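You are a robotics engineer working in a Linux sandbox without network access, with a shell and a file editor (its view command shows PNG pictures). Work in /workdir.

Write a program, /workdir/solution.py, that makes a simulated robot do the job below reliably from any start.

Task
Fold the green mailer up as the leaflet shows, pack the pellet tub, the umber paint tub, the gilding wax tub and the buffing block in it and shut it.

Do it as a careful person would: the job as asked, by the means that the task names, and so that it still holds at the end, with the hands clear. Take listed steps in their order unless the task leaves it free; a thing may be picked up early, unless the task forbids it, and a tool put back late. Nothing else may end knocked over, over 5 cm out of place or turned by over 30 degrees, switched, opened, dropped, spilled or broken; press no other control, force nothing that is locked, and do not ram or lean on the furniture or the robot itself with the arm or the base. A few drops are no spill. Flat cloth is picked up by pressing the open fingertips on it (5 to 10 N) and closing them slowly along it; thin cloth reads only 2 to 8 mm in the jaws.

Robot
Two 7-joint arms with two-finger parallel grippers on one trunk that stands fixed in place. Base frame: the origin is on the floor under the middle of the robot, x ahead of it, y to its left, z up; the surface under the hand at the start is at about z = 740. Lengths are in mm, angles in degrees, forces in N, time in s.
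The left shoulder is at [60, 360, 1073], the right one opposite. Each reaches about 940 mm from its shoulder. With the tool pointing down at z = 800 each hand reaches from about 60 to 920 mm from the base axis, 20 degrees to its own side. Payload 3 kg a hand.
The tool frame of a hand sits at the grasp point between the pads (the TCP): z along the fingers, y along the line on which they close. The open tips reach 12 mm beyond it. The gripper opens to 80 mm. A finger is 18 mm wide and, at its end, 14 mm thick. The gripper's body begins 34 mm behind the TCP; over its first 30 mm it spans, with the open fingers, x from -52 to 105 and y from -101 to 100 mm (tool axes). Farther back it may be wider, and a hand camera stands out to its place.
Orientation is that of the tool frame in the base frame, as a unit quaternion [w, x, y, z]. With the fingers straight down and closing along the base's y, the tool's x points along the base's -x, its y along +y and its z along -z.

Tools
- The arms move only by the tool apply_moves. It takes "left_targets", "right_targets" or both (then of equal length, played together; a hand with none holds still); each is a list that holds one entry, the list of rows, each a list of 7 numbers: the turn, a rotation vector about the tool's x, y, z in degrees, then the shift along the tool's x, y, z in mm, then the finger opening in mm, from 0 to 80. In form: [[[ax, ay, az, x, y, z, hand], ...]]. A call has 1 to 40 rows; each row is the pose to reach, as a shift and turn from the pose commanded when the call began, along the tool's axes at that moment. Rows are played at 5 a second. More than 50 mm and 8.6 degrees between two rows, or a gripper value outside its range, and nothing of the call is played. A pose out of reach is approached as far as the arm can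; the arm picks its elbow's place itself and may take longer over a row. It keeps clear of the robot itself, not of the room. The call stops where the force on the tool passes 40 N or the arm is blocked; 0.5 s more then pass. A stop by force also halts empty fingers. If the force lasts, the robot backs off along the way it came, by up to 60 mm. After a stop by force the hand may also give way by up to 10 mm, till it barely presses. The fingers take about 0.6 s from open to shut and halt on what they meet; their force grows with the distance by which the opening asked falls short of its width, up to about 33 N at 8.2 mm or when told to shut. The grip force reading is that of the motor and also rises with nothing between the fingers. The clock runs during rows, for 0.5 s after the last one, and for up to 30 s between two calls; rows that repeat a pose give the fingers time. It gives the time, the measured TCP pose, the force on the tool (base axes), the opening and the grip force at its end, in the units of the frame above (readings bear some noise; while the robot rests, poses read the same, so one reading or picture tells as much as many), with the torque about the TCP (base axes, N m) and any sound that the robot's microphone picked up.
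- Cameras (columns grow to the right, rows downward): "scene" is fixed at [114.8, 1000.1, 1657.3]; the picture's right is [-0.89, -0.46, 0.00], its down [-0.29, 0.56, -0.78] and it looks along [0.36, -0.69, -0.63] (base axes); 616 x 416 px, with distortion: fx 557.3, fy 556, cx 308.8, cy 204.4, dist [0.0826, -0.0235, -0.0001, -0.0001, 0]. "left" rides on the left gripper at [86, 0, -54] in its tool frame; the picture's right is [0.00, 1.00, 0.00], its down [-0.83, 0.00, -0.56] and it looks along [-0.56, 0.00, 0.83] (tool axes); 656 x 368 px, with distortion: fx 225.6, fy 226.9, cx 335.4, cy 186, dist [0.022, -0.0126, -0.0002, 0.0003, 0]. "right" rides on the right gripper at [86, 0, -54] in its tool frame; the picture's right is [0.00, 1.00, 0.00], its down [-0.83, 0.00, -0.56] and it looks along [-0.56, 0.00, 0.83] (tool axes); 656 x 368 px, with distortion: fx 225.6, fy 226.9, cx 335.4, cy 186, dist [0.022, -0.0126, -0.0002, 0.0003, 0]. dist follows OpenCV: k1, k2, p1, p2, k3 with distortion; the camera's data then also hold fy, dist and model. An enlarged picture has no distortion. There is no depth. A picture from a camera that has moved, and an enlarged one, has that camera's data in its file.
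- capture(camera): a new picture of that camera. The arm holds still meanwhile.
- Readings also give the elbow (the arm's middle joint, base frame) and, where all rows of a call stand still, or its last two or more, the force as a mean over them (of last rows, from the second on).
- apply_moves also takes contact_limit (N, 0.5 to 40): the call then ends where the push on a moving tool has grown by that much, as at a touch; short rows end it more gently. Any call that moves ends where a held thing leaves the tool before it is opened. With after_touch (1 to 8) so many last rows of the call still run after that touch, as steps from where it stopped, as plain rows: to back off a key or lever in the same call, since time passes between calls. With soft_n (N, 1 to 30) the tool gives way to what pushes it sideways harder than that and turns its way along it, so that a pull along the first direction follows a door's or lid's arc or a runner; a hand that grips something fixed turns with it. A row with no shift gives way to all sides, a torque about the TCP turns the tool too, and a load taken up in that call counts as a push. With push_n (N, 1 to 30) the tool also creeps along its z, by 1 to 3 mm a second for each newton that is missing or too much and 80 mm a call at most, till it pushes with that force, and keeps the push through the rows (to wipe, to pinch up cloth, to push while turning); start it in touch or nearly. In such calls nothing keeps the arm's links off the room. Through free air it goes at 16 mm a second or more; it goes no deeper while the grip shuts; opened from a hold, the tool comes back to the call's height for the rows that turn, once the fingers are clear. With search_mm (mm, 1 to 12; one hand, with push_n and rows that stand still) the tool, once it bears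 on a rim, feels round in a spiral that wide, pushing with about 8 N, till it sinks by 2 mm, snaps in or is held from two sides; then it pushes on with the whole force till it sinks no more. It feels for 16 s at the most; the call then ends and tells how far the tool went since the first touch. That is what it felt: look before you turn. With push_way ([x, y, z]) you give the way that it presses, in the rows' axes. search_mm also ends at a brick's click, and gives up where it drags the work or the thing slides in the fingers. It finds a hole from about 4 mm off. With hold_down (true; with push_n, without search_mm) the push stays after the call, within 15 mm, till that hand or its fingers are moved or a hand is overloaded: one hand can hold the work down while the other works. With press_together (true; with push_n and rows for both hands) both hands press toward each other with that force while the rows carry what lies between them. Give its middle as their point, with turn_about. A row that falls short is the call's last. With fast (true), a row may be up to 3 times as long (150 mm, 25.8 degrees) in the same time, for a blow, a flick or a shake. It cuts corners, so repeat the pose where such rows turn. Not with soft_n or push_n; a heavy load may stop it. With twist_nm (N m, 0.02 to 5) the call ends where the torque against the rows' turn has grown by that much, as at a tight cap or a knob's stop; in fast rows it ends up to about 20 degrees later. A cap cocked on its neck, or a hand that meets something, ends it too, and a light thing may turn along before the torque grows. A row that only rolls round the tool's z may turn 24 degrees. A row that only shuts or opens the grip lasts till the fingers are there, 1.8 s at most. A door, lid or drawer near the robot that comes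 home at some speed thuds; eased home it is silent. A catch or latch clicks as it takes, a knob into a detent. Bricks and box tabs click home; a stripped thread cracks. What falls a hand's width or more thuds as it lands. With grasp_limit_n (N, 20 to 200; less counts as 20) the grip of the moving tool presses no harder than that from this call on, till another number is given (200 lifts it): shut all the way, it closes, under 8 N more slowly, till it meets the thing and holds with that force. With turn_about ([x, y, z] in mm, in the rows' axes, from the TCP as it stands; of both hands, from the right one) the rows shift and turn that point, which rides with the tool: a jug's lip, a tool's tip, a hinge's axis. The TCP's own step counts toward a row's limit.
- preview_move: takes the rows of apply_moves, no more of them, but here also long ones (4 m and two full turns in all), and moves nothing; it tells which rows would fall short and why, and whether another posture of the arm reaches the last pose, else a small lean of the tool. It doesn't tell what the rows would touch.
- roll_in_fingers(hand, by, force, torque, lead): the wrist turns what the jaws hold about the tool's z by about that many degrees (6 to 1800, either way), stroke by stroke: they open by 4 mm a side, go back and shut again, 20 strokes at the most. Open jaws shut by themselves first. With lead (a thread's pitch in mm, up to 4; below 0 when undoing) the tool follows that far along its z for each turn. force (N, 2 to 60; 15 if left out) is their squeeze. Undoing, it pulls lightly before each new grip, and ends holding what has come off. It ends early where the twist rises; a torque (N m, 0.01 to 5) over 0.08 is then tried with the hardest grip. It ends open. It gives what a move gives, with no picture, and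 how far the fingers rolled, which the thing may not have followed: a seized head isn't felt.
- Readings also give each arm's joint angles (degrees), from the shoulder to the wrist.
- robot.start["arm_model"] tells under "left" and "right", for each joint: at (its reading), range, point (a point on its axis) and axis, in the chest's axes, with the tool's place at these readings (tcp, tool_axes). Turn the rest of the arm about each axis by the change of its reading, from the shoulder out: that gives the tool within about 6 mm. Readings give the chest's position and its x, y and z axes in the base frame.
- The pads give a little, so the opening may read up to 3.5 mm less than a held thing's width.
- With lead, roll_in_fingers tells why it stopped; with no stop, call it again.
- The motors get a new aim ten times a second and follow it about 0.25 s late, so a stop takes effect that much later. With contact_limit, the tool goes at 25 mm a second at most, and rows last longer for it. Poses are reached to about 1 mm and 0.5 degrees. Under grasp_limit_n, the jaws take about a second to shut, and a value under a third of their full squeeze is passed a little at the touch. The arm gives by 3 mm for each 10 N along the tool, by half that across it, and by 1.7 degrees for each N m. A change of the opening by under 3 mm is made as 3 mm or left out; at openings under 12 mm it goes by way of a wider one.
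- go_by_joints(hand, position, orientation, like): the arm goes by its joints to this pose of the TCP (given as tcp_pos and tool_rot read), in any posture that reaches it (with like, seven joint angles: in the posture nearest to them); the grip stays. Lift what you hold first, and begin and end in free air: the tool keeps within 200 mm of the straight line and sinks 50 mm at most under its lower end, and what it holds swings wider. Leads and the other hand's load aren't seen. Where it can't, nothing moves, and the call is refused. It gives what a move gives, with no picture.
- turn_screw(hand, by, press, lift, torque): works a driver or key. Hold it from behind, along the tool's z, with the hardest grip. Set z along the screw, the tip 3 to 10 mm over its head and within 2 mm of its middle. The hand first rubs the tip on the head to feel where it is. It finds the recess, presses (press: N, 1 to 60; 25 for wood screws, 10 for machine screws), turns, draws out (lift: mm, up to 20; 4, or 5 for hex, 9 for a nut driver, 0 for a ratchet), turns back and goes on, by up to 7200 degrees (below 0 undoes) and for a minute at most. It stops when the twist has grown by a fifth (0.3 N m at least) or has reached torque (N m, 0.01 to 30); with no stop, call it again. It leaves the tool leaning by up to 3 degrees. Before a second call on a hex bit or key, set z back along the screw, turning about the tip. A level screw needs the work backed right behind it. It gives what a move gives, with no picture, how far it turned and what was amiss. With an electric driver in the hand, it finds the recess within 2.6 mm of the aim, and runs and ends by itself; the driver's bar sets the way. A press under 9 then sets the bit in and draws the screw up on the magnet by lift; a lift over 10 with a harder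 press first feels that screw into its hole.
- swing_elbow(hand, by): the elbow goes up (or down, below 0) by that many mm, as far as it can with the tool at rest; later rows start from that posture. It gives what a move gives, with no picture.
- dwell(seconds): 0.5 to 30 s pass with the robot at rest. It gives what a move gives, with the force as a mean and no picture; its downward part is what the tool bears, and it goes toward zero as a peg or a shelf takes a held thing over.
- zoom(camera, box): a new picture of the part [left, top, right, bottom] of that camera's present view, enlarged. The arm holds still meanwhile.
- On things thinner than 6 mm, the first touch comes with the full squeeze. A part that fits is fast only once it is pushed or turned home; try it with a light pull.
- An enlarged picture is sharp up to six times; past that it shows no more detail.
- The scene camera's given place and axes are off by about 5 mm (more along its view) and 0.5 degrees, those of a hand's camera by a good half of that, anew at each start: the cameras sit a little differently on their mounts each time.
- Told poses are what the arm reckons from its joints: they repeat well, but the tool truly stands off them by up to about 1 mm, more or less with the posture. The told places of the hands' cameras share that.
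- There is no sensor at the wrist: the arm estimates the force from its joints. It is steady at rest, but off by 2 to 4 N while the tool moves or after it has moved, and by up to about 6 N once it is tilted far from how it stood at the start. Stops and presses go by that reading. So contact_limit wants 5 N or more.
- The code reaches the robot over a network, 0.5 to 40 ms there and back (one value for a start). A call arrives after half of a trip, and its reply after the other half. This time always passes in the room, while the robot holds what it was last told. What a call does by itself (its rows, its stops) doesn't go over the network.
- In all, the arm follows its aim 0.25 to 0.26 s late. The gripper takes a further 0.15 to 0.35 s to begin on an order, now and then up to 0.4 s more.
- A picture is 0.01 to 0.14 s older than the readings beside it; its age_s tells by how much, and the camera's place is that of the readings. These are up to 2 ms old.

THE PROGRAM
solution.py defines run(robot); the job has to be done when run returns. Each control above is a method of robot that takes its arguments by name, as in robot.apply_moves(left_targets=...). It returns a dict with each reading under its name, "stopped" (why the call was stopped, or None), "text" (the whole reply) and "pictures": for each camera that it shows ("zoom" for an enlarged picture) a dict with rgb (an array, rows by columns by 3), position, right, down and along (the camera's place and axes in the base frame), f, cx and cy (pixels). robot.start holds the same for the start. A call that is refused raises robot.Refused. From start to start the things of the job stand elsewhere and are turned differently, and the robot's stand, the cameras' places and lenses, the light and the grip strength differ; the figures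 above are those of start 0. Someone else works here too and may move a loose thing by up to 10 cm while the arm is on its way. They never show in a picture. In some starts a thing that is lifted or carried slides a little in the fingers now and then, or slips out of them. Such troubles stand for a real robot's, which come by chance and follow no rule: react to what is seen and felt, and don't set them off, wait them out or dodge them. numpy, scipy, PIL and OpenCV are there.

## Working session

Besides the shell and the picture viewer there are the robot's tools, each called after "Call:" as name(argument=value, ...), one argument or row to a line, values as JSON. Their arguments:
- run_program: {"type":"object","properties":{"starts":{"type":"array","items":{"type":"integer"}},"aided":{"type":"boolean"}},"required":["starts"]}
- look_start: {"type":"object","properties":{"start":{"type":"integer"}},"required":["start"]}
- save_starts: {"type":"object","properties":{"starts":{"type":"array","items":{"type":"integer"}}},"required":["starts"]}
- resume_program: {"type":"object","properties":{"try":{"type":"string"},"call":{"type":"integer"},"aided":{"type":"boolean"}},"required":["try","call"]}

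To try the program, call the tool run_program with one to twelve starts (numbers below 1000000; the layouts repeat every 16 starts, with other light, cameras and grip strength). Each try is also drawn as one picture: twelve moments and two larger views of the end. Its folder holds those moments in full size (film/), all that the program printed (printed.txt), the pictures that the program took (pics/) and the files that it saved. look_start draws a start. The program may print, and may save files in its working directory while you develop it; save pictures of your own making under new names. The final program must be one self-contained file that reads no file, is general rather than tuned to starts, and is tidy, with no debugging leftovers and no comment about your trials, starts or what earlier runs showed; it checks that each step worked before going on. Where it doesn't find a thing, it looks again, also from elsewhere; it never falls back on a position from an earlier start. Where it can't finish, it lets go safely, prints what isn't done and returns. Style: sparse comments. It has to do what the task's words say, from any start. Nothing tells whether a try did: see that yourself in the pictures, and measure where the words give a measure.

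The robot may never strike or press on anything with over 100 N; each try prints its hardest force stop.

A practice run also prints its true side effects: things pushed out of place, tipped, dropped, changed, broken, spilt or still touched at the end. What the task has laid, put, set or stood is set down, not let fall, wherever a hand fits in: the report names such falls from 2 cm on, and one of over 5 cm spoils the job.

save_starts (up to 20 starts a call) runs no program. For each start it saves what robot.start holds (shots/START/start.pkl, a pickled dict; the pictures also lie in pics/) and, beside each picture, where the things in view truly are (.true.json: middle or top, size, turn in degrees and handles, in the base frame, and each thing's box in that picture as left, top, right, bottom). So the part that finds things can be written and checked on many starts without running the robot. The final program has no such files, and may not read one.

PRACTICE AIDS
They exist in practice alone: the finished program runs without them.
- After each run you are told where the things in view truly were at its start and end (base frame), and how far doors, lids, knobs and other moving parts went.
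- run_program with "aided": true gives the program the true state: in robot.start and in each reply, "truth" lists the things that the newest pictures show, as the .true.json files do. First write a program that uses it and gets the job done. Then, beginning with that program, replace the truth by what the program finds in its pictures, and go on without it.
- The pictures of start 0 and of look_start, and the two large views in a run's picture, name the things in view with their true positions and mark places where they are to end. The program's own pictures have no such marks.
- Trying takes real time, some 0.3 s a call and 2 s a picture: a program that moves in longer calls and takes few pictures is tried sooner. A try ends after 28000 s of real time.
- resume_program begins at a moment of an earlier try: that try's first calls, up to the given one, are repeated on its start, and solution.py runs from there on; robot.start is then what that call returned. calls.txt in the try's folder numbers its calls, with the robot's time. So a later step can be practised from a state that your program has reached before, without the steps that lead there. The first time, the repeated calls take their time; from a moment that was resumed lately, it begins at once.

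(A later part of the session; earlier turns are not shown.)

```bash
cd /workdir && wc -l dev2/*.py && cat dev2/e_job.py
```

```text
   114 dev2/a_geo.py
   152 dev2/b_arms.py
   405 dev2/c_eyes.py
    54 dev2/c_truth.py
   340 dev2/d_steps.py
    11 dev2/dat.py
   389 dev2/e_job.py
    41 dev2/probe.py
     8 dev2/q_state.py
     6 dev2/r_resume.py
    23 dev2/vt.py
     4 dev2/x1.py
    15 dev2/x2.py
    72 dev2/z_dev.py
  1634 total


def grasp_yaw(name, place, neighbours, tall):
    """The yaw at which the open fingers keep clear of the neighbours and the hand of tall things."""
    length, width, _ = THINGS[name]
    reach = width / 2 + 10
    fingers = grid((-9, 9), (-reach - 14, -reach, reach, reach + 14))
    body = np.r_[grid((-31, 20), np.linspace(-101, 101, 7)), grid((-108, -70, 52), (-17, 17))]

    def merit(yaw):
        hand = flat(*place[:2, 3], yaw)
        free = min(room(apply(hand, fingers), neighbours).min(), room(apply(hand, body), tall).min() - 8)
        return min(free, 14) - abs(yaw) / 60

    along = wrap(heading(place), 180)
    yaws = range(-120, 121, 15) if length == width else [y for y in along + np.array([-180, 0, 180]) if abs(y) < 125]
    return max(yaws, key=merit)


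def slide_path(start, bench):
    """The poses by which the blank gets from `start` to the origin; a big turn is made within easy reach."""
    middle = pose((48, 0, 0))
    legs = [np.append((start @ middle)[:2, 3], heading(start)), np.array([48.0, 0, 0])]
    if abs(legs[0][2]) > 25:
        pivot = np.clip(bench[0, 3] + legs[0][0], 490, 580) - bench[0, 3]
        legs[1:1] = [np.array([pivot, 0, angle]) for angle in (legs[0][2], np.sign(legs[0][2]) * 15)]
    steps = [np.linspace(a, b, int(np.abs((b - a) / (8, 8, 3)).max()) + 1, endpoint=False) for a, b in zip(legs, legs[1:])]
    return [flat(*step) @ np.linalg.inv(middle) for step in (*np.vstack(steps), legs[-1])]


BOX_OUTLINES = [rectangle(-63, 63, -101, 101), rectangle(50, 75, -137, 137)]
EASY_REACH = 520
UPRIGHT = 88
# Where each thing is set down in the box, and where it is pushed from there.
SEATS = {'pellet tub': ((0, 28), (28, 48)), 'umber paint tub': ((-8, -10), (35, 0)),
         'gilding wax tub': ((-26, 38), None), 'buffing block': ((-12, -41), None)}
# From where the hands look: (point, yaw, lean), mirrored for the right hand.
SURVEY = [((-90, 160, 320), 0, -10), ((-30, 190, 300), -90, 0), ((50, 190, 240), -140, 0)]
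VANTAGES = [((10, 290, 290), 0, -10), ((150, 330, 280), 0, -10), ((-50, 200, 300), 0, -10),
            ((220, 200, 320), -90, 0), ((-30, 400, 290), 0, -10)]


class Job:
    def __init__(self, robot):
        self.arms = Arms(robot)
        self.eyes = Eyes(robot, self.arms)
        self.locked = set()
        self.board_felt = self.ears_strained = False

    def attempt(self, what, step, done, tries=3):
        for _ in range(tries):
            if done():
                return
            try:
                step()
            except Snag as snag:
                print('%s: %s' % (what, snag))
                self.eyes.expect()
                self.arms.back_out()
            self.look()
        if not done():
            raise Unfinished(what)

    def local(self, place):
        return np.linalg.inv(self.arms.frame) @ place

    def fold(self, part, side=None):
        return self.eyes.state[panel(part, side)]

    def views_from(self, point, yaw, lean, frame=None):
        origin = np.eye(4) if frame is None else self.local(frame)
        self.arms.both(*[[(origin @ at(point, yaw, lean, side=side), 80)] for side in SIDES])
        self.arms.settle()
        self.arms.mark()
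        return [self.eyes.view(side) for side in SIDES]

    def survey(self):
        eyes = self.eyes
        for x, y in ((570, 70), (570, -110), (570, 250), (700, 70)):
            self.arms.frame = eyes.frame(x, y, 0)
            views = self.views_from(*SURVEY[0])
            if eyes.find_blank(views):
                self.arms.frame = eyes.frame(*apply(eyes.mailer, (48, 0))[:2], 0)
                for vantage in SURVEY[1:]:
                    views += self.views_from(*vantage)
                eyes.calibrate(views)
                if eyes.find_board(views):
                    return
                self.views_from(*SURVEY[1])
        raise Unfinished('finding the mailer on its board')

    def look(self):
        """Finds the mailer's place and folds. The cameras keep out of the front wall's plane."""
        x = -130 if self.locked else -60
        for point in ((x, 180, 330), (x + 50, 230, 380), (x + 130, 180, 380)):
            if self.eyes.find_mailer(self.views_from(point, -90, 0)):
                self.arms.frame = self.eyes.mailer
                return
        raise Unfinished('finding the mailer again')

    def look_for_things(self):
        """Looks from one place after another until all the things whose places are unknown have been seen."""
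        missing = lambda: [name for name in THINGS if name not in self.eyes.things]
        for vantage in VANTAGES:
            if missing():
                self.eyes.find_things(self.views_from(*vantage, self.eyes.bench), missing())
        if missing():
            raise Unfinished('finding the ' + ' and the '.join(missing()))

    def thing(self, name):
        return self.local(self.eyes.things[name])

    def others(self, name):
        return [footprint(other, self.thing(other)) for other in self.eyes.things if other != name]

    def pick(self, name, tall=()):
        """Returns the hand that holds the thing just above where it lay."""
        arms, eyes, (length, width, height) = self.arms, self.eyes, THINGS[name]
        side = LEFT if self.thing(name)[1, 3] > 0 else RIGHT
        tall = [*tall, *(apply(np.linalg.inv(arms.frame), outline) for outline in eyes.clutter)]
        spot = lambda z: at((*self.thing(name)[:2, 3], z), yaw)
        for _ in range(4):
            before, yaw = eyes.things[name], grasp_yaw(name, self.thing(name), self.others(name), tall)
            arms.go(side, [(spot(max(arms.tip(side)[2], 110)), width + 20), spot(110)])
            if not eyes.find_things([eyes.view(side)], [name], lambda place: apart(place, before)[0] < 150):
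                raise Snag('the %s is not where it was' % name)
            if apart(before, eyes.things[name])[0] < 15:
                break
        yaw += wrap(heading(self.thing(name)) - yaw, 180) * (length != width)
        low = max(self.thing(name)[2, 3] - height / 2 + 12, 3)
        arms.mark()
        arms.go(side, [spot(low + 35)])
        if arms.go(side, [spot(low)], step=5, contact_limit=9) and arms.tip(side)[2] > low + 5:
            raise Snag('a finger came down on the %s' % name)
        arms.grip(side, 0, grasp_limit_n=20)
        if not height - 6 < arms.opening(side) < width + 6:
            raise Snag('the %s is not between the fingers' % name)
        arms.mark()
        self.carry(side, name, [spot(low + 14)])
        del eyes.things[name]
        return side

    def carry(self, side, name, path, step=30):
        if self.arms.go(side, path, step=step) or self.arms.opening(side) < 12:
            self.arms.mark()
            raise Snag('the %s slipped out' % name)

    def way_back(self):
        return max(EASY_REACH - self.eyes.bench[0, 3], 0)

    def swept(self):
        """The parts of the board over which the blank and the fingers will pass."""
        path, back = slide_path(self.local(self.eyes.mailer), self.eyes.bench), self.way_back()
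        return [np.vstack([apply(frame, CORNERS) for frame in path]), rectangle(218, 284, 80, 275),
                rectangle(-60, back + 60, -224, 224), rectangle(back - 46, back + 30, -338, 338)]

    def free_spot(self, name):
        length, width, _ = THINGS[name]
        radius = np.hypot(length, width) / 2 if length > width else width / 2
        here = self.thing(name)[:2, 3]
        side = LEFT if here[1] > 0 else RIGHT
        spots = grid(range(-40, 321, 8), side * np.arange(180, 441, 8))
        beyond = self.eyes.beyond_board(apply(self.arms.frame, spots))
        spots = spots[(beyond < -width / 2 - 3) & (room(spots, self.swept()) > radius + 9)
                      & (room(spots, self.others(name)) > radius + 16)]
        spots = [spot for spot in spots if self.arms.reaches(side, flat(*spot, 0))]
        if not spots:
            raise Unfinished('setting the %s aside' % name)
        return min(spots, key=lambda spot: np.linalg.norm(spot - here)), radius

    def move_aside(self, name):
        arms, (spot, radius) = self.arms, self.free_spot(name)
        side = self.pick(name)
        here, yaw = arms.tip(side), heading(arms.place(side) @ pose(rotation=DOWN))
        over = 52 if room(np.linspace(here[:2], spot, 12), self.others(name)).min() < radius + 25 else 26
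        self.carry(side, name, [at((*here[:2], over), yaw), at((*spot, over), yaw)])
        self.carry(side, name, [at((*spot, 12.5), yaw)], step=6)
        arms.grip(side, THINGS[name][1] + 12)
        arms.go(side, [at((*spot, 110), yaw)])
        arms.mark()

    def clear_the_way(self):
        self.arms.frame = self.eyes.bench
        for _ in range(9):
            self.eyes.things.clear()
            self.look_for_things()
            names = [name for name in THINGS if room(footprint(name, self.thing(name)), self.swept()).min() < 3]
            if not names:
                return
            try:
                self.move_aside(names[0])
            except Snag as snag:
                print('clearing the board:', snag)
                self.arms.back_out()
        raise Unfinished('clearing the board')

    def blank_is_placed(self):
        start = np.linalg.inv(self.eyes.bench) @ self.eyes.mailer
        return self.board_felt and abs(start[0, 3]) < 5 and abs(start[1, 3]) < 15 and abs(heading(start)) < 3

    def place_blank(self):
        self.arms.frame = self.eyes.bench
        self.eyes.correct_height(drag_blank(self.arms, slide_path(self.local(self.eyes.mailer), self.eyes.bench)))
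        self.board_felt = True

    def slide_to(self, place, within):
        def slide():
            self.eyes.expect({'x': place[0, 3], 'y': place[1, 3], 'angle': heading(place)})
            slide_box(self.arms, self.local(place))
            self.arms.frame = place

        self.attempt('sliding the mailer within easy reach', slide,
                     lambda: max(apart(place, self.eyes.mailer) / np.array([within, 8])) < 1)

    def raise_front(self):
        self.eyes.expect({'front wall': 73})
        raise_front_wall(self.arms)

    def raise_back(self):
        self.eyes.expect({'back wall': 75})
        raise_back_wall(self.arms, self.fold('back wall'))

    def loose_ears(self, side):
        return [end for end, name in EARS.items() if self.fold(name, side) < 65]

    def fold_side(self, side, ends):
        self.eyes.expect({panel(EARS[end], side): 79 for end in ends})
        held = pinch_front_wall(self.arms, -side, -60 * side)
        fold_ears(self.arms, side, self.fold('back wall'), ends)
        let_go(self.arms, -side, held)

    def lift_side(self, side):
        self.eyes.expect({panel('outer wall', side): 46})
        held = pinch_front_wall(self.arms, -side, -60 * side)
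        raise_side_wall(self.arms, side, held)
        let_go(self.arms, -side, held)

    def right_end_walls(self):
        """Until one side is locked the end walls lean out, and their ears would prop the side wall open."""
        names = ('front wall', 'back wall')
        walls = np.array([self.fold(name) for name in names])
        reach_over_ears(self.arms, (walls[0] - walls[1]) / 2)
        for slack in (0, 1.5, 1.5, 2, 2, 3):
            by = np.clip(UPRIGHT - walls, -4, 7)
            if abs(by).max() < slack:
                return
            draw_ears(self.arms, walls, by)
            self.eyes.expect(zip(names, walls + by))
            self.eyes.find_mailer([self.eyes.view(RIGHT)])
            walls = np.array([self.fold(name) for name in names])
        raise Snag('the end walls did not come upright')

    def lock_side(self, side):
        """Only the left hand can lie level on the ears, so the right side is locked first."""
        arms, first = self.arms, not self.locked
        if first and self.ears_strained:
            self.ears_strained = False
            return self.fold_side(LEFT, EARS)
        self.ears_strained = True
        curled = self.fold('wall top', side) + self.fold('inner wall', side) > 70
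        held = self.right_end_walls() if first else pinch_front_wall(arms, -side, -60 * side)
        self.eyes.expect({panel(part, side): 55 for part in ('outer wall', 'wall top', 'inner wall')})
        roll_side_wall(arms, side, curled)
        if click_side_wall(arms, side):
            self.locked.add(side)
            self.eyes.expect({'back wall': 89})
            self.eyes.fix({'front wall': 89.5, **{panel(part, side): angle for part, angle in LOCKED.items()}})
        arms.go(side, [(at((-2, 95, z), side=side), 30) for z in (22, 95)], step=25)
        arms.mark()
        if first:
            arms.go(side, [at((-40, 220, 200), -30, side=side)])
            leave_level(arms)
        else:
            let_go(arms, -side, held)

    def is_inside(self, place):
        return np.all(np.abs(self.local(place)[:2, 3]) < (56, 88))

    def look_into_box(self, side):
        eyes = self.eyes
        self.arms.go(side, [(at((-15, 0, 115)), 80)])
        self.arms.mark()
        eyes.things = {name: place for name, place in eyes.things.items() if not self.is_inside(place)}
        eyes.find_things([eyes.view(side)], THINGS, self.is_inside)

    def pack(self, name):
        arms, width = self.arms, THINGS[name][1]
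        (x, y), pushed = SEATS[name]
        side = self.pick(name, BOX_OUTLINES)
        here, start = arms.tip(side), arms.place(side)
        wide = side * max(abs(here[1]), 290)
        path = [shifted(start, z=55 - here[2]), shifted(start, 0, wide - here[1], 55 - here[2])]
        path += [at((-30, wide, 60)), at((-25, 200 * side, 92)), at((-15, y, 92)), at((x, y, 75)), at((x, y, 34))]
        self.carry(side, name, path)
        self.carry(side, name, [at((x, y, 17))], step=6)
        arms.grip(side, width + 8)
        arms.mark()
        if pushed:
            behind, end = at((x - width / 2 - 12, y, 18)), pushed[0] - 0.445 * width - 9
            arms.go(side, [behind] + [(behind, 0.45 * width)] * 3 + [at((end, pushed[1], 18))], step=12)
            x, y = end - 6, pushed[1]
            arms.go(side, [at((x, y, 18))])
        arms.go(side, [at((x - 2, y, 75))])
        self.look_into_box(side)

    def tuck_x(self):
        return self.eyes.point_of('tuck flap', (258, 0, 1.5))[0]

    def bend_wing(self, side):
        self.eyes.expect({panel('lid wing', side): 95})
        fold_wing(self.arms, side, self.tuck_x())

    def prepare_lid(self):
        self.eyes.expect({'tuck flap': 62, 'lid': 50})
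        hold_box(self.arms)
        if self.fold('tuck flap') < 40:
            crease_tuck(self.arms, self.tuck_x())
        lower_lid(self.arms)
        leave_level(self.arms)

    def shut(self):
        self.eyes.expect({'tuck flap': 88, 'lid': 91})
        shut_lid(self.arms)

    def lay_out(self):
        self.survey()
        self.clear_the_way()
        self.look()
        self.attempt('sliding the blank to the table edge', self.place_blank, self.blank_is_placed, 6)

    def fold_box(self):
        self.attempt('raising the front wall', self.raise_front, lambda: self.fold('front wall') > 58)
        self.attempt('raising the back wall', self.raise_back, lambda: self.fold('back wall') > 58)
        self.slide_to(self.eyes.bench @ pose((self.way_back(), 0, 0)), 9)
        for side in SIDES:
            self.attempt('folding the %s ears' % HAND[side], lambda: self.fold_side(side, self.loose_ears(side)),
                         lambda: not self.loose_ears(side))
        for side in (RIGHT, LEFT):
            self.attempt('raising the %s wall' % HAND[side], lambda: self.lift_side(side),
                         lambda: self.fold('outer wall', side) > 30)
            self.attempt('locking the %s wall' % HAND[side], lambda: self.lock_side(side), lambda: side in self.locked, 5)

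    def fill_box(self):
        self.eyes.things.clear()
        for _ in range(12):
            self.look_for_things()
            self.look()
            names = [name for name in THINGS if not self.is_inside(self.eyes.things[name])]
            if not names:
                return
            try:
                self.pack(names[0])
            except Snag as snag:
                print('packing the %s: %s' % (names[0], snag))
                self.arms.back_out()
                self.look()
                self.eyes.things.clear()
                self.look_into_box(LEFT)
            if len(self.eyes.things) < len(THINGS):
                self.look()
        raise Unfinished('packing the ' + ' and the '.join(names))

    def close_box(self):
        self.slide_to(shifted(self.eyes.mailer, y=-np.clip(self.eyes.mailer[1, 3] - 100, 0, 110)), 30)
        for side in (RIGHT, LEFT):
            self.attempt('folding the %s wing' % HAND[side], lambda: self.bend_wing(side),
                         lambda: self.fold('lid wing', side) > 82)
        self.attempt('folding the tuck flap', self.prepare_lid, lambda: self.fold('tuck flap') > 40 and self.fold('lid') > 35)
        self.attempt('shutting the lid', self.shut, lambda: self.fold('lid') > 82)

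    def do(self):
        self.lay_out()
        self.fold_box()
        self.fill_box()
        self.close_box()


def run(robot):
    job = Job(robot)
    try:
        job.do()
    except (Snag, Unfinished) as trouble:
        try:
            job.arms.back_out()
        except Snag:
            pass
        print('Not done:', trouble)
    else:
        print('The mailer is folded, packed and shut.')
```

```bash
cd /workdir && cat dev2/c_eyes.py
```

```text
THINGS = {'pellet tub': (53, 53, 30), 'umber paint tub': (37, 37, 26), 'gilding wax tub': (37, 37, 22),
          'buffing block': (70, 36, 22)}
TABLE_TOP, BOARD = 740, 9
# With its origin this far behind the table's edge, the blank's front wall overhangs it.
OVERHANG_FROM = 97


def panel(part, side=None):
    return part if side is None else HAND[side] + ' ' + part


def mirrored(half):
    return np.array(half + [(x, -y) for x, y in half[::-1]], float)


def blank_panels():
    """For each panel of the flat blank: its parent, the way it points, the distance of its hinge, its outline."""
    panels = {'floor': (None, X, 0, rectangle(-59, 59, -98, 98)),
              'front wall': ('floor', -X, 59, mirrored([(-107, 0.1), (-110, 7), (-117, 10), (-117, 95), (-59, 95)])),
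              'back wall': ('floor', X, 59, rectangle(59, 117, -95, 95)),
              'lid': ('back wall', X, 117, rectangle(117, 231.4, -87, 87)),
              'tuck flap': ('lid', X, 231.4, mirrored([(231.4, 82.5), (263, 82.5), (273, 80), (280.3, 72.5), (283, 62.5)]))}
    ear = np.array([(62, 95), (62, 149), (100, 149), (113, 124), (115, 95)])
    wing = [(118, 87), (124, 105), (142, 120), (167, 135.5), (208, 135.5), (224, 87)]
    for side in SIDES:
        for name, parent, distance, outline in (
                ('front ear', 'front wall', 95, ear * (-1, 1)), ('back ear', 'back wall', 95, ear),
                ('outer wall', 'floor', 98, rectangle(-61, 61, 98, 156.2)),
                ('wall top', panel('outer wall', side), 156.2, rectangle(-61, 61, 156.2, 163)),
                ('inner wall', panel('wall top', side), 163, [(-57, 163), (-54, 219), (54, 219), (57, 163)]),
                ('lid wing', 'lid', 87, wing)):
            panels[panel(name, side)] = (parent, side * Y, distance, np.array(outline, float) * (1, side))
    return panels


def rim_points():
    """Points along the panels' edges: (panel number, point, way along the edge, way out of the panel)."""
    rim = []
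    for number, (*_, outline) in enumerate(PANELS.values()):
        sense = np.sign(cv2.contourArea(np.float32(outline), True))
        for a, b in zip(outline, np.roll(outline, -1, axis=0)):
            length = np.linalg.norm(b - a)
            dx, dy = (b - a) / length
            for along in np.linspace(0, length, int(length / 6) + 2)[1:-1]:
                rim.append((number, (*a + along * np.array([dx, dy]), 1.5), (dx, dy, 0), (sense * dy, -sense * dx, 0)))
    return [np.array(column) for column in zip(*rim)]


PANELS = blank_panels()
RIM = rim_points()
CORNERS = np.array([(x, y, 1.5) for *_, outline in PANELS.values() for x, y in outline])
CORNER_PANEL = np.array([number for number, (*_, outline) in enumerate(PANELS.values()) for _ in outline])
EARS = {-1: 'front ear', 1: 'back ear'}
LOCKED = {'front ear': 89.5, 'back ear': 89.5, 'outer wall': 89.5, 'wall top': 85, 'inner wall': 95}


@functools.lru_cache(4096)
def crease(name, angle):
    _, (x, y, _), distance, _ = PANELS[name]
    return hinge(np.array([x * distance, y * distance, 1.5]), (y, -x, 0), angle)


def panel_poses(state):
    poses = {}
    for name, (parent, *_) in PANELS.items():
        poses[name] = poses[parent] @ crease(name, state[name]) if parent else flat(
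            state['x'], state['y'], state['angle'], state['z'])
    return np.array(list(poses.values()))


def placed(poses, numbers, points):
    return np.einsum('nij,nj->ni', poses[numbers, :3, :3], points) + poses[numbers, :3, 3]


def footprint(name, place):
    length, width, _ = THINGS[name]
    if length == width:
        return apply(place, [way(angle) * width / 2 for angle in range(0, 360, 20)])
    return apply(place, rectangle(-length, length, -width, width) / 2)


def thing_masks(tone):
    """Which pixels have each thing's colour, for tones taken relative to the board's wood."""
    red, blue, light = np.moveaxis(tone, -1, 0)
    purple = red + blue / 2
    lit = np.uint8(np.clip(np.nan_to_num(light + 0.8 * np.clip(blue, 0, 0.25)) * 80 + 170, 0, 255))
    bright = cv2.subtract(lit, cv2.medianBlur(lit, 151)) > 17
    return {'pellet tub': bright & (abs(blue - 0.25) < 0.11) & (abs(red + 0.13) < 0.09),
            'umber paint tub': (purple > 0.055) & (blue < 0.4),
            'gilding wax tub': (purple < -0.065) & (blue < -0.14) & (red > -0.03),
            'buffing block': (blue > 0.48) & (red > 0)}


def centroid(outline):
    moments = cv2.moments(outline)
    return np.array([moments['m10'], moments['m01']]) / moments['m00']


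def sample(image, pixels):
    u, v = np.float32(np.moveaxis(pixels, -1, 0))
    return cv2.remap(image, u, v, cv2.INTER_LINEAR, borderValue=(np.nan,) * 4)


def cleaned(mask, *steps):
    mask = np.uint8(mask)
    for operation, size in steps:
        mask = cv2.morphologyEx(mask, operation, cv2.getStructuringElement(cv2.MORPH_ELLIPSE, (size, size)))
    return cv2.findContours(mask, cv2.RETR_EXTERNAL, cv2.CHAIN_APPROX_NONE)[0]


class View:
    """An undistorted picture; what the fingers hide is NaN."""

    def __init__(self, picture, side, hand, opening):
        self.side = side
        self.lens = np.array([[picture['f'], 0, picture['cx']], [0, picture['fy'], picture['cy']], [0, 0, 1]])
        self.told = pose(picture['position'], np.c_[picture['right'], picture['down'], picture['along']])
        self.mount(np.zeros(6))
        rgb = np.float32(picture['rgb'])
        maps = cv2.initUndistortRectifyMap(self.lens, np.array(picture['dist'], float), None, self.lens,
                                           rgb.shape[1::-1], cv2.CV_32FC1)
        rgb = sample(cv2.GaussianBlur(rgb, (0, 0), 0.7), np.dstack(maps))
        for sign in SIDES:
            finger = [(x, sign * (opening / 2 + y), z) for x in (-16, 18) for y, z in ((-7, 17), (21, 17), (-7, -34), (34, -34))]
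            cv2.fillConvexPoly(rgb, cv2.convexHull(np.int32(self.project(apply(hand, finger)))), (np.nan,) * 3)
        red, green, blue = np.moveaxis(np.log(rgb + 4), -1, 0)
        self.tone = np.dstack([red - green, blue - green, green])
        self.greenness = rgb[..., 1] - rgb[..., 0]
        card = (red - green < -0.27) & (blue < green)
        self.green = np.float32(np.where(card, 1, -1) * np.isfinite(green))
        grown = cv2.dilate(self.green, cv2.getStructuringElement(cv2.MORPH_ELLIPSE, (5, 5)))
        self.coarse = cv2.blur(np.where(grown > 0, self.green ** 2, self.green), (3, 3))[::2, ::2].copy()

    def mount(self, error):
        self.camera = self.told @ pose(error[:3], turn(error[3:], 1))
        self.matrix = self.lens @ np.linalg.inv(self.camera)[:3]

    def project(self, points):
        pixels = points @ self.matrix[:, :3].T + self.matrix[:, 3]
        return pixels[..., :2] / np.maximum(pixels[..., 2:], 10)

    def ground(self, pixel, height):
        ray = self.camera[:3, :3] @ np.linalg.solve(self.lens, [*pixel, 1])
        return (self.camera[:3, 3] + ray * (height - self.camera[2, 3]) / min(ray[2], -0.05))[:2]

    def overlook(self, points):
        """Keeps what is not green within these points from counting against the model."""
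        mask = cv2.fillConvexPoly(np.zeros(self.coarse.shape, np.uint8), cv2.convexHull(np.int32(self.project(points) / 2)), 1)
        self.coarse[(mask > 0) & (self.coarse < 0)] = 0

    def silhouette(self, poses, scale):
        mask = np.zeros(np.int32(np.ceil(np.multiply(self.green.shape, scale))), np.uint8)
        pixels = np.int32(self.project(placed(poses, CORNER_PANEL, CORNERS)) * 16 * scale)
        for polygon in np.split(pixels, np.flatnonzero(np.diff(CORNER_PANEL)) + 1):
            cv2.fillPoly(mask, [polygon], 1, shift=4)
        return mask

    def outline(self, poses, reach):
        """Pairs points of the model's outline with the green edge that lies within `reach` pixels."""
        numbers, points, along, out = RIM
        rays = self.camera[:3, 3] - placed(poses, numbers, points)
        facing = np.sum(poses[numbers, :3, 2] * rays, axis=1) / np.linalg.norm(rays, axis=1)
        points = points + np.outer(np.sign(facing), 1.5 * Z)
        pixels, ahead, outside = (self.project(placed(poses, numbers, points + step)) for step in (0, along, out))
        normals = (ahead - pixels)[:, ::-1] * (1, -1)
        normals *= (np.sign(np.sum(normals * (outside - pixels), axis=1)) / np.linalg.norm(normals, axis=1))[:, None]
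        across = lambda image, steps, scale=1: sample(image, scale * (pixels[:, None] + steps[..., None] * normals[:, None]))
        covered = across(np.float32(self.silhouette(poses, 3)), np.array([-2, 1.3, 2.5, 4]), 3)
        steps = np.arange(-reach, reach + 0.1, 0.5)
        drop = across(self.greenness, steps - 1) - across(self.greenness, steps + 1)
        usable = np.isfinite(drop).all(axis=1) & (covered[:, 0] > 0.5) & (covered[:, 1:].max(axis=1) < 0.5) & (abs(facing) > 0.15)
        drop = np.nan_to_num(drop)
        peak = np.maximum(drop - 0.6 * drop.max(axis=1, keepdims=True), 0)
        peak *= np.abs(steps - steps[drop.argmax(axis=1), None]) < 2.1
        offsets = peak @ steps / (peak.sum(axis=1) + 1e-6)
        sides = across(self.green, offsets[:, None] + (-2, 2.5))
        usable &= (sides[:, 0] > 0) & (sides[:, 1] < 0) & (np.abs(offsets) < reach - 0.8)
        return [column[usable] for column in (numbers, points, normals, pixels + offsets[:, None] * normals)]


class Plan:
    """A top view of a level plane with 2 mm cells."""

    def __init__(self, frame, x0, x1, y0, y1):
        self.frame, self.corner = frame, np.array([x0, y0])
        self.cells = np.stack(np.meshgrid(np.arange(x0, x1, 2.0), np.arange(y0, y1, 2.0), [0.0]), axis=-1)[:, :, 0]

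    def read(self, view, image, height=0):
        return sample(image, view.project(apply(self.frame, self.cells + height * Z)))

    def points(self, cells):
        return apply(self.frame, np.reshape(cells, (-1, 2)) * 2 + self.corner)[:, :2]


class Eyes:
    def __init__(self, robot, arms):
        self.robot, self.arms = robot, arms
        self.mounts = {side: np.zeros(6) for side in SIDES}
        self.state = dict.fromkeys([*PANELS, 'x', 'y', 'angle'], 0.0)
        self.state['z'] = TABLE_TOP + BOARD
        self.loose, self.hopes = set(), {}
        self.lift = 0.0
        self.things, self.clutter, self.wood = {}, [], {}
        self.board = self.board_size = self.bench = None

    def frame(self, x, y, angle):
        return flat(x, y, angle, self.state['z'])

    @property
    def mailer(self):
        return self.frame(self.state['x'], self.state['y'], self.state['angle'])

    def point_of(self, name, point):
        return apply(panel_poses({**self.state, 'x': 0, 'y': 0, 'z': 0, 'angle': 0})[list(PANELS).index(name)], point)

    def view(self, side):
        picture = self.robot.capture(camera=HAND[side])['pictures'][HAND[side]]
        view = View(picture, side, self.arms.measured(side), self.arms.opening(side))
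        view.told[2, 3] += self.lift
        view.mount(self.mounts[side])
        return view

    def correct_height(self, by):
        """Moves everything that was seen, the cameras too, to the height at which the board was felt."""
        self.lift += by
        self.state['z'] += by
        self.board, self.bench = shifted(self.board, z=by), shifted(self.bench, z=by)

    def cover(self, views, state):
        """Green pixels less other pixels under the model, and the number of pixels seen under it."""
        poses = panel_poses(state)
        under = np.concatenate([view.coarse[view.silhouette(poses, 0.5) > 0] for view in views])
        return under.sum(), np.count_nonzero(under)

    def search(self, views, start, names, sizes=(16, 8, 4, 2)):
        """Moves the model's named numbers to where it covers the most green."""
        folds = [name for name in names if name in PANELS]
        merit = lambda state: self.cover(views, state)[0] - 0.25 * sum(abs(state[n] - start[n]) for n in folds)
        best, score = start, merit(start)
        for size in sizes:
            for _ in range(8):
                before = score
                for name in names:
                    steps = (-4, -2, -1, 1, 2, 4) if name in PANELS else (-0.4, 0.4) if name == 'angle' else (-1, 1)
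                    values = [best[name] + size * step for step in steps]
                    for trial in [{**best, name: v} for v in values if name not in PANELS or -8 < v < 115]:
                        best, score = max((best, score), (trial, merit(trial)), key=lambda pair: pair[1])
                if score == before:
                    break
        return best, score

    def fit(self, views, state, names, calibrate=False):
        """Lays the model's outline on the green edges; with `calibrate` it finds the cameras' mounts as well."""
        start = np.array([state[name] for name in names] + [0.0] * 12 * calibrate)
        spread = np.array([0.7 if name == 'z' else 8.0 for name in names] + ([3] * 3 + [0.3] * 3) * 4 * calibrate)[:len(start)]

        def poses_for(values):
            if calibrate:
                self.mounts = dict(zip(SIDES, values[-12:].reshape(2, 6)))
                for view in views:
                    view.mount(self.mounts[view.side])
            return panel_poses({**state, **dict(zip(names, values))})

        def errors(values):
            poses = poses_for(values)
            gaps = [np.sum((view.project(placed(poses, numbers, points)) - edges) * normals, axis=1)
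                    for view, (numbers, points, normals, edges) in zip(views, pairs)]
            gaps = np.concatenate(gaps)
            return np.append(gaps / (1 + (gaps / 0.6) ** 2) ** 0.3, (values - start) / spread)

        values = start
        for reach in (6, 4, 3, 2.5):
            poses = poses_for(values)
            pairs = [view.outline(poses, reach) for view in views]
            values = values + least_squares(lambda change: errors(values + change), 0 * values, method='lm',
                                            diff_step=1e-4, max_nfev=8 * len(values) + 8).x
        self.errors = errors(values)[:-len(values)]
        return {**state, **dict(zip(names, values))}

    def is_seen(self, views, state):
        score, count = self.cover(views, state)
        return count > 250 * len(views) and score > 0.5 * count

    def find_blank(self, views):
        """Looks for the flat blank all over the table."""
        plan = Plan(self.frame(0, 0, 0), 200, 1000, -600, 800)
        green = np.nansum([plan.read(view, view.green) for view in views], axis=0)
        blobs = cleaned(green > 0, (cv2.MORPH_CLOSE, 7), (cv2.MORPH_OPEN, 15))
        if not blobs:
            return False
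        middle = plan.points(centroid(max(blobs, key=cv2.contourArea)))[0]
        starts = [{**self.state, **dict(zip('xy', middle - 58 * way(a))), 'angle': a} for a in range(-180, 180, 15)]
        starts.sort(key=lambda state: -self.cover(views, state)[0])
        state = max((self.search(views, start, ('x', 'y', 'angle')) for start in starts[:3]), key=lambda r: r[1])[0]
        if self.is_seen(views, state):
            self.state = state
            return True
        return False

    def calibrate(self, views):
        state = self.search(views, self.state, ('x', 'y', 'angle'), (4, 2))[0]
        self.state = self.fit(views, state, ('x', 'y', 'angle', 'z'), calibrate=True)

    def expect(self, hopes=()):
        """Tells what the coming step should change; folds that are named stay in question from then on."""
        self.hopes = dict(hopes)
        self.loose |= set(self.hopes) & set(PANELS)

    def fix(self, folds):
        self.state.update(folds)
        self.loose -= set(folds)

    def find_mailer(self, views):
        if not self.loose:
            self.find_blank(views)
        folds, place = sorted(self.loose), ['x', 'y', 'angle']
        hoped = {**self.state, **self.hopes}
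        for view in views:
            view.overlook(apply(self.frame(hoped['x'], hoped['y'], hoped['angle']) @ pose(59 * Z), rectangle(-56, 56, -90, 90)))
        results = [self.search(views, hoped, folds + place, (8, 4, 2))]
        state, score = self.search(views, self.state, place + folds, (32, 16, 8, 4, 2))
        results.append((state, score - 12))
        state = self.fit(views, max(results, key=lambda result: result[1])[0], place + folds)
        if self.is_seen(views, state):
            self.state, self.hopes = state, {}
            return True
        return False

    def mosaic(self, views, plan, height=0):
        layers = [plan.read(view, view.tone, height) - self.wood[view.side] for view in views]
        return np.moveaxis(np.ma.median(np.ma.masked_invalid(layers), axis=0).filled(np.nan), -1, 0)

    def find_board(self, views):
        """Finds the board, the table's edge in front of it and the clutter around it."""
        near = apply(self.mailer, grid(range(-110, 280, 10), range(-260, 261, 10)))[None]
        for side in SIDES:
            tones = np.hstack([sample(view.tone, view.project(near)) for view in views if view.side == side])[0]
            self.wood[side] = np.median(tones[tones[:, 0] > -0.1], axis=0)
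        plan = Plan(self.frame(self.state['x'], self.state['y'], 0), -400, 560, -560, 560)
        red, blue, light = self.mosaic(views, plan)
        covered = ((abs(blue) < 0.14) & (light > -0.45)) | ((red < -0.35) & (blue < 0.3))
        blobs = cleaned(covered, (cv2.MORPH_CLOSE, 3), (cv2.MORPH_OPEN, 41))
        if not blobs:
            return False
        middle, size, angle = cv2.minAreaRect(np.float32(plan.points(max(blobs, key=cv2.contourArea))))
        self.board = self.frame(*middle, wrap(angle, 90))
        depth, width = self.board_size = np.array(size if abs(wrap(angle, 180)) < 45 else size[::-1]) / 2

        blue = self.mosaic(views, Plan(self.board, -depth - 100, -depth - 7, -200, 200), -BOARD)[1]
        profile = np.median(np.nan_to_num(blue), axis=0)[::-1]
        edge = -depth - 7 - 2 * np.cumprod(profile > 0.78 * profile[:4].max()).sum()
        self.bench = self.board @ pose((edge + OVERHANG_FROM, 0, 0))

        plan = Plan(self.board, edge + 10, depth + 30, -width - 400, width + 400)
        red, blue, light = self.mosaic(views, plan, -BOARD)
        foreign = ((abs(blue - 0.27) > 0.1) | (light < -0.7)) & (abs(plan.cells[..., 1]) > width + 10)
        self.clutter = [plan.points(blob) for blob in cleaned(foreign, (cv2.MORPH_CLOSE, 9), (cv2.MORPH_OPEN, 51))]
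        return 180 < depth < 320 and 280 < width < 450

    def beyond_board(self, points):
        return np.max(np.abs(apply(np.linalg.inv(self.board), points)[..., :2]) - self.board_size, axis=-1)

    def level(self, spot):
        """The height on which a thing stands at this spot; one that straddles the board's edge sits part way down."""
        if np.all(np.abs(apply(np.linalg.inv(self.mailer), spot)[:2]) < (59, 98)):
            return self.state['z'] + 3
        return self.state['z'] - BOARD * np.clip(self.beyond_board(spot) / 22, 0, 1)

    def match(self, view, name, blob):
        """How well the thing can account for this patch, and the place at which it does."""
        length, width, height = THINGS[name]
        hull = np.float32(cv2.convexHull(blob))
        aim, area = centroid(hull), cv2.contourArea(hull)
        spot, results = view.ground(aim, self.state['z'] + height / 2), []
        x, y, _ = apply(np.linalg.inv(self.bench), spot)
        if not 10 - OVERHANG_FROM < x < 400 or abs(y) > 620 or room([spot], self.clutter)[0] < 5:
            return 0, None
        # The patch shows either the whole thing or, where its side takes on the colour around it, only its top.
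        for bottom in (-height / 2, height / 2):
            for count, angle in enumerate([0] * 4 + list(range(2, 180, 2)) * (length != width)):
                place = flat(*spot, angle, self.level(spot) + height / 2)
                solid = np.vstack([footprint(name, place) + z * Z for z in (bottom, height / 2)])
                model = cv2.convexHull(np.float32(view.project(solid)))
                shared = cv2.intersectConvexConvex(hull, model)[0]
                if count > 2:
                    results.append((shared / (area + cv2.contourArea(model) - shared), place))
                spot = spot + view.ground(aim, place[2, 3]) - view.ground(centroid(model), place[2, 3])
        overlap, place = max(results, key=lambda result: result[0])
        return overlap * min(1, cv2.contourArea(blob) / area + 0.1), place

    def find_things(self, views, names=THINGS, wanted=lambda place: True):
        """Notes where the named things lie and returns those that were seen."""
        found = {}
        for view in views:
            masks = thing_masks(view.tone - self.wood[view.side])
            for name in names:
                for blob in cleaned(masks[name], (cv2.MORPH_OPEN, 3), (cv2.MORPH_CLOSE, 5)):
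                    if cv2.contourArea(blob) > 80:
                        overlap, place = self.match(view, name, blob)
                        if overlap > found.get(name, [0.72])[0] and wanted(place):
                            found[name] = overlap, place
        self.things.update({name: place for name, (_, place) in found.items()})
        return found
```

```bash
cd /workdir && cat dev2/a_geo.py dev2/b_arms.py
```

```text
"""Folds the green mailer, packs the three tubs and the block in it and shuts it.

Places are given in the mailer's frame: the origin lies on the board under the middle of
the mailer's floor, x points to the lid, y to the left and z up (mm and degrees).
"""
import functools
import re

import cv2
import numpy as np
from scipy.optimize import least_squares
from scipy.spatial.transform import Rotation

LEFT, RIGHT = 1, -1
SIDES = (LEFT, RIGHT)
HAND = {LEFT: 'left', RIGHT: 'right'}
X, Y, Z = np.eye(3)
DOWN = np.diag([-1.0, 1.0, -1.0])

# The end of the fingers in the tool frame: its middle, its camera-side edge, its far edge.
TIP, TOE, HEEL = (0, 0, 12), (9, 0, 12), (-9, 0, 12)


class Snag(Exception):
    """A move was stopped or fell short."""


class Unfinished(Exception):
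    """A step could not be done."""


def turn(axis, degrees):
    return cv2.Rodrigues(np.asarray(axis, float) * np.radians(degrees))[0]


def pose(point=(0, 0, 0), rotation=np.eye(3)):
    result = np.eye(4)
    result[:3, :3], result[:3, 3] = rotation, point
    return result


def flat(x, y, angle, z=0.0):
    return pose((x, y, z), turn(Z, angle))


def heading(frame):
    return np.degrees(np.arctan2(frame[1, 0], frame[0, 0]))


def wrap(angle, period=360):
    return (angle + period / 2) % period - period / 2


def way(angle):
    return np.array([np.cos(np.radians(angle)), np.sin(np.radians(angle))])


def apply(frame, points):
    points = np.asarray(points, float)
    return points @ frame[:3, :points.shape[-1]].T + frame[:3, 3]


def shifted(place, x=0, y=0, z=0):
    return pose((x, y, z)) @ place


def hinge(point, axis, degrees):
    rotation = turn(axis, degrees)
    return pose(point - rotation @ point, rotation)


def grid(xs, ys):
    return np.array([(x, y) for x in xs for y in ys], float)


def rectangle(x0, x1, y0, y1):
    return np.array([(x0, y0), (x1, y0), (x1, y1), (x0, y1)], float)


def room(points, outlines):
    """For each point, its distance from the nearest of the convex outlines; below 0 inside."""
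    hulls = [cv2.convexHull(np.float32(outline)[:, :2].copy()) for outline in outlines]
    return np.array([min((-cv2.pointPolygonTest(hull, (float(x), float(y)), True) for hull in hulls), default=999.0)
                     for x, y in np.asarray(points)[:, :2]])


def at(point, yaw=0, lean=0, tilt=0, part=TIP, side=LEFT):
    """The tool pose that puts `part` of the hand at `point`, mirrored for side=RIGHT.

    At yaw 0 the camera is toward -x. The hand leans toward its camera and tilts toward its y.
    """
    mirror = np.array([1, side, 1])
    rotation = turn(Z, side * yaw) @ DOWN @ turn(Y, -lean) @ turn(X, side * tilt)
    return pose(mirror * point - rotation @ (mirror * part), rotation)


def apart(a, b):
    angle = np.linalg.norm(cv2.Rodrigues(a[:3, :3].T @ b[:3, :3])[0])
    return np.linalg.norm(a[:3, 3] - b[:3, 3]), np.degrees(angle)


def swing_and_yaw(side, place):
    axis = np.cross(-Z, place[:3, 2])
    sine = np.linalg.norm(axis)
    swing = axis / max(sine, 1e-9) * np.arctan2(sine, -place[2, 2])
    x = Rotation.from_rotvec(-swing).apply(place[:3, 0])
    middle = -45 * side
    return np.append(np.degrees(swing[:2]), wrap(np.degrees(np.arctan2(-x[1], -x[0])) - middle) + middle)


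def between(side, a, b, share):
    """A pose between two others, turning the way round that the wrist's range allows."""
    sx, sy, yaw = swing_and_yaw(side, a) * (1 - share) + swing_and_yaw(side, b) * share
    return pose(a[:3, 3] * (1 - share) + b[:3, 3] * share, turn((sx, sy, 0), 1) @ turn(Z, yaw) @ DOWN)


class Arms:
    """Plays paths given in `frame`. A waypoint is a pose or (pose, opening); None keeps the pose."""

    def __init__(self, robot):
        self.robot, self.reply = robot, robot.start
        self.frame = np.eye(4)
        self.sent = {side: self.measured(side) for side in SIDES}
        self.goal = {side: (self.sent[side], min(80.0, self.opening(side))) for side in SIDES}
        self.trail = []
        self.heard = ''

    def measured(self, side):
        w, x, y, z = self.reply[HAND[side] + '_tool_rot']
        return pose(self.reply[HAND[side] + '_tcp_pos'], Rotation.from_quat([x, y, z, w]).as_matrix())

    def place(self, side):
        return np.linalg.inv(self.frame) @ self.measured(side)

    def tip(self, side):
        return apply(self.place(side), TIP)

    def force(self, side):
        return self.frame[:3, :3].T @ self.reply[HAND[side] + '_contact_force']

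    def opening(self, side):
        return float(self.reply[HAND[side] + '_grip_width'])

    def reaches(self, side, place):
        """Whether the hand can stand upright at that place and be lifted from there."""
        return 315 < np.linalg.norm((self.frame @ place)[:2, 3] - (60, 360 * side)) < 778

    def settle(self):
        """In free air: brings the elbows back up and drops what stops have added to the aims."""
        for side in SIDES:
            place = self.goal[side][0]
            if abs(self.reply[HAND[side] + '_joint angles'][2]) > 25:
                x, y, z, w = Rotation.from_matrix(place[:3, :3]).as_quat().tolist()
                swing = -side * np.degrees(np.arctan2(place[1, 3] - 360 * side, place[0, 3] - 60))
                try:
                    self.reply = self.robot.go_by_joints(
                        hand=HAND[side], position=place[:3, 3].tolist(), orientation=[w, x, y, z],
                        like=[float(swing), -20, 0, 135, 0, 65, float(swing) - 90])
                    self.sent[side] = place
                except self.robot.Refused:
                    pass
            if max(apart(self.sent[side], self.measured(side)) / np.array([1.6, 0.9])) > 1:
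                self.sent[side] = self.measured(side)

    def dwell(self, seconds):
        self.reply = self.robot.dwell(seconds=seconds)

    def go(self, side, path, step=40, **options):
        return self.play(self.rows({side: path}, step), [side], **options)

    def both(self, left, right, step=40, **options):
        return self.play(self.rows({LEFT: left, RIGHT: right}, step), SIDES, **options)

    def pair(self, side, own, other, **options):
        return self.both(*((own, other) if side == LEFT else (other, own)), **options)

    def grip(self, side, opening, **options):
        return self.go(side, [(None, opening)] * 3, **options)

    def rows(self, paths, step):
        rows, last = [], dict(self.goal)
        for index in range(max(map(len, paths.values()))):
            aim, count = dict(last), 1
            for side, path in paths.items():
                if index < len(path):
                    place, opening = path[index] if isinstance(path[index], tuple) else (path[index], last[side][1])
                    aim[side] = (last[side][0] if place is None else self.frame @ place, opening)
                marks = [between(side, last[side][0], aim[side][0], k / 6) for k in range(7)]
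                length, angle = 6 * np.max([apart(a, b) for a, b in zip(marks, marks[1:])], axis=0)
                count = max(count, int(np.ceil(max(length / step, angle / 8) - 1e-6)))
            for k in range(1, count + 1):
                rows.append({side: (between(side, last[side][0], aim[side][0], k / count), aim[side][1])
                             for side in SIDES})
            last = aim
        return rows

    def send(self, rows, sides, options):
        targets = {}
        for side in sides:
            inverse, lines = np.linalg.inv(self.sent[side]), []
            for row in rows:
                move = inverse @ row[side][0]
                angles = Rotation.from_matrix(move[:3, :3]).as_rotvec(degrees=True)
                lines.append([float(v) for v in (*angles, *move[:3, 3], row[side][1])])
            targets[HAND[side] + '_targets'] = [lines]
        try:
            self.reply = self.robot.apply_moves(**targets, **options)
        except self.robot.Refused as refusal:
            raise Snag(str(refusal))
        self.heard += ' '.join(re.findall(r'heard:(.*)', self.reply['text']))

    def play(self, rows, sides, slack=8, **options):
        """Returns why a touch or a lost load ended the path. A first stop by force is tried again."""
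        persist = True
        while rows:
            batch, before = rows[:40], self.goal
            self.send(batch, sides, options)
            why, text = self.reply['stopped'], self.reply['text']
            done = min([len(batch), *map(int, re.findall(r'(?:stopped in|out of reach[^:\n]*:) row (\d+)', text))])
            self.trail += [before] + batch[:done - 1]
            self.goal = batch[done - 1]
            forced = bool(why) and ('passed its limit' in why or 'blocked' in why)
            for side in SIDES:
                short = HAND[side] + ' hand out of reach' in text and self.lag(side) > 2
                if forced or (side in sides and (why or short)):
                    self.sent[side] = self.measured(side)
                elif side in sides:
                    self.sent[side] = self.goal[side][0]
                if short and self.lag(side) > slack:
                    raise Snag('the %s hand cannot get there' % HAND[side])
            if why and not forced:
                self.goal = {side: (self.sent[side], self.goal[side][1]) for side in SIDES}
                return why
            rows = rows[done:]
            if forced:
                if not persist:
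                    raise Snag(why)
                persist, sides = False, SIDES
                rows = self.lead_in(self.goal, 4) + rows
            elif rows:
                rows = self.lead_in(rows[0], 45) + rows[1:]

    def lag(self, side):
        return max(apart(self.measured(side), self.goal[side][0]))

    def lead_in(self, row, step):
        gaps = np.array([apart(self.sent[side], row[side][0]) for side in SIDES])
        count = max(1, int(np.ceil(max(gaps[:, 0].max() / step, gaps[:, 1].max() / 8.2))))
        return [{side: (between(side, self.sent[side], row[side][0], k / count), row[side][1]) for side in SIDES}
                for k in range(1, count + 1)]

    def mark(self):
        """From here on the hands can leave by opening and going up."""
        self.trail = []

    def back_out(self):
        rows, self.trail = self.trail[::-1], []
        try:
            if rows:
                self.play(self.lead_in(rows[0], 10) + rows[1:], SIDES)
        except Snag:
            pass
        self.goal = {side: (self.sent[side], self.goal[side][1]) for side in SIDES}
        self.both(*[[(None, max(40.0, self.goal[side][1]))] * 4 for side in SIDES])
        self.both(*[[shifted(self.place(side), z=np.clip(240 - self.tip(side)[2], 0, 120))] for side in SIDES])
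        self.mark()
```

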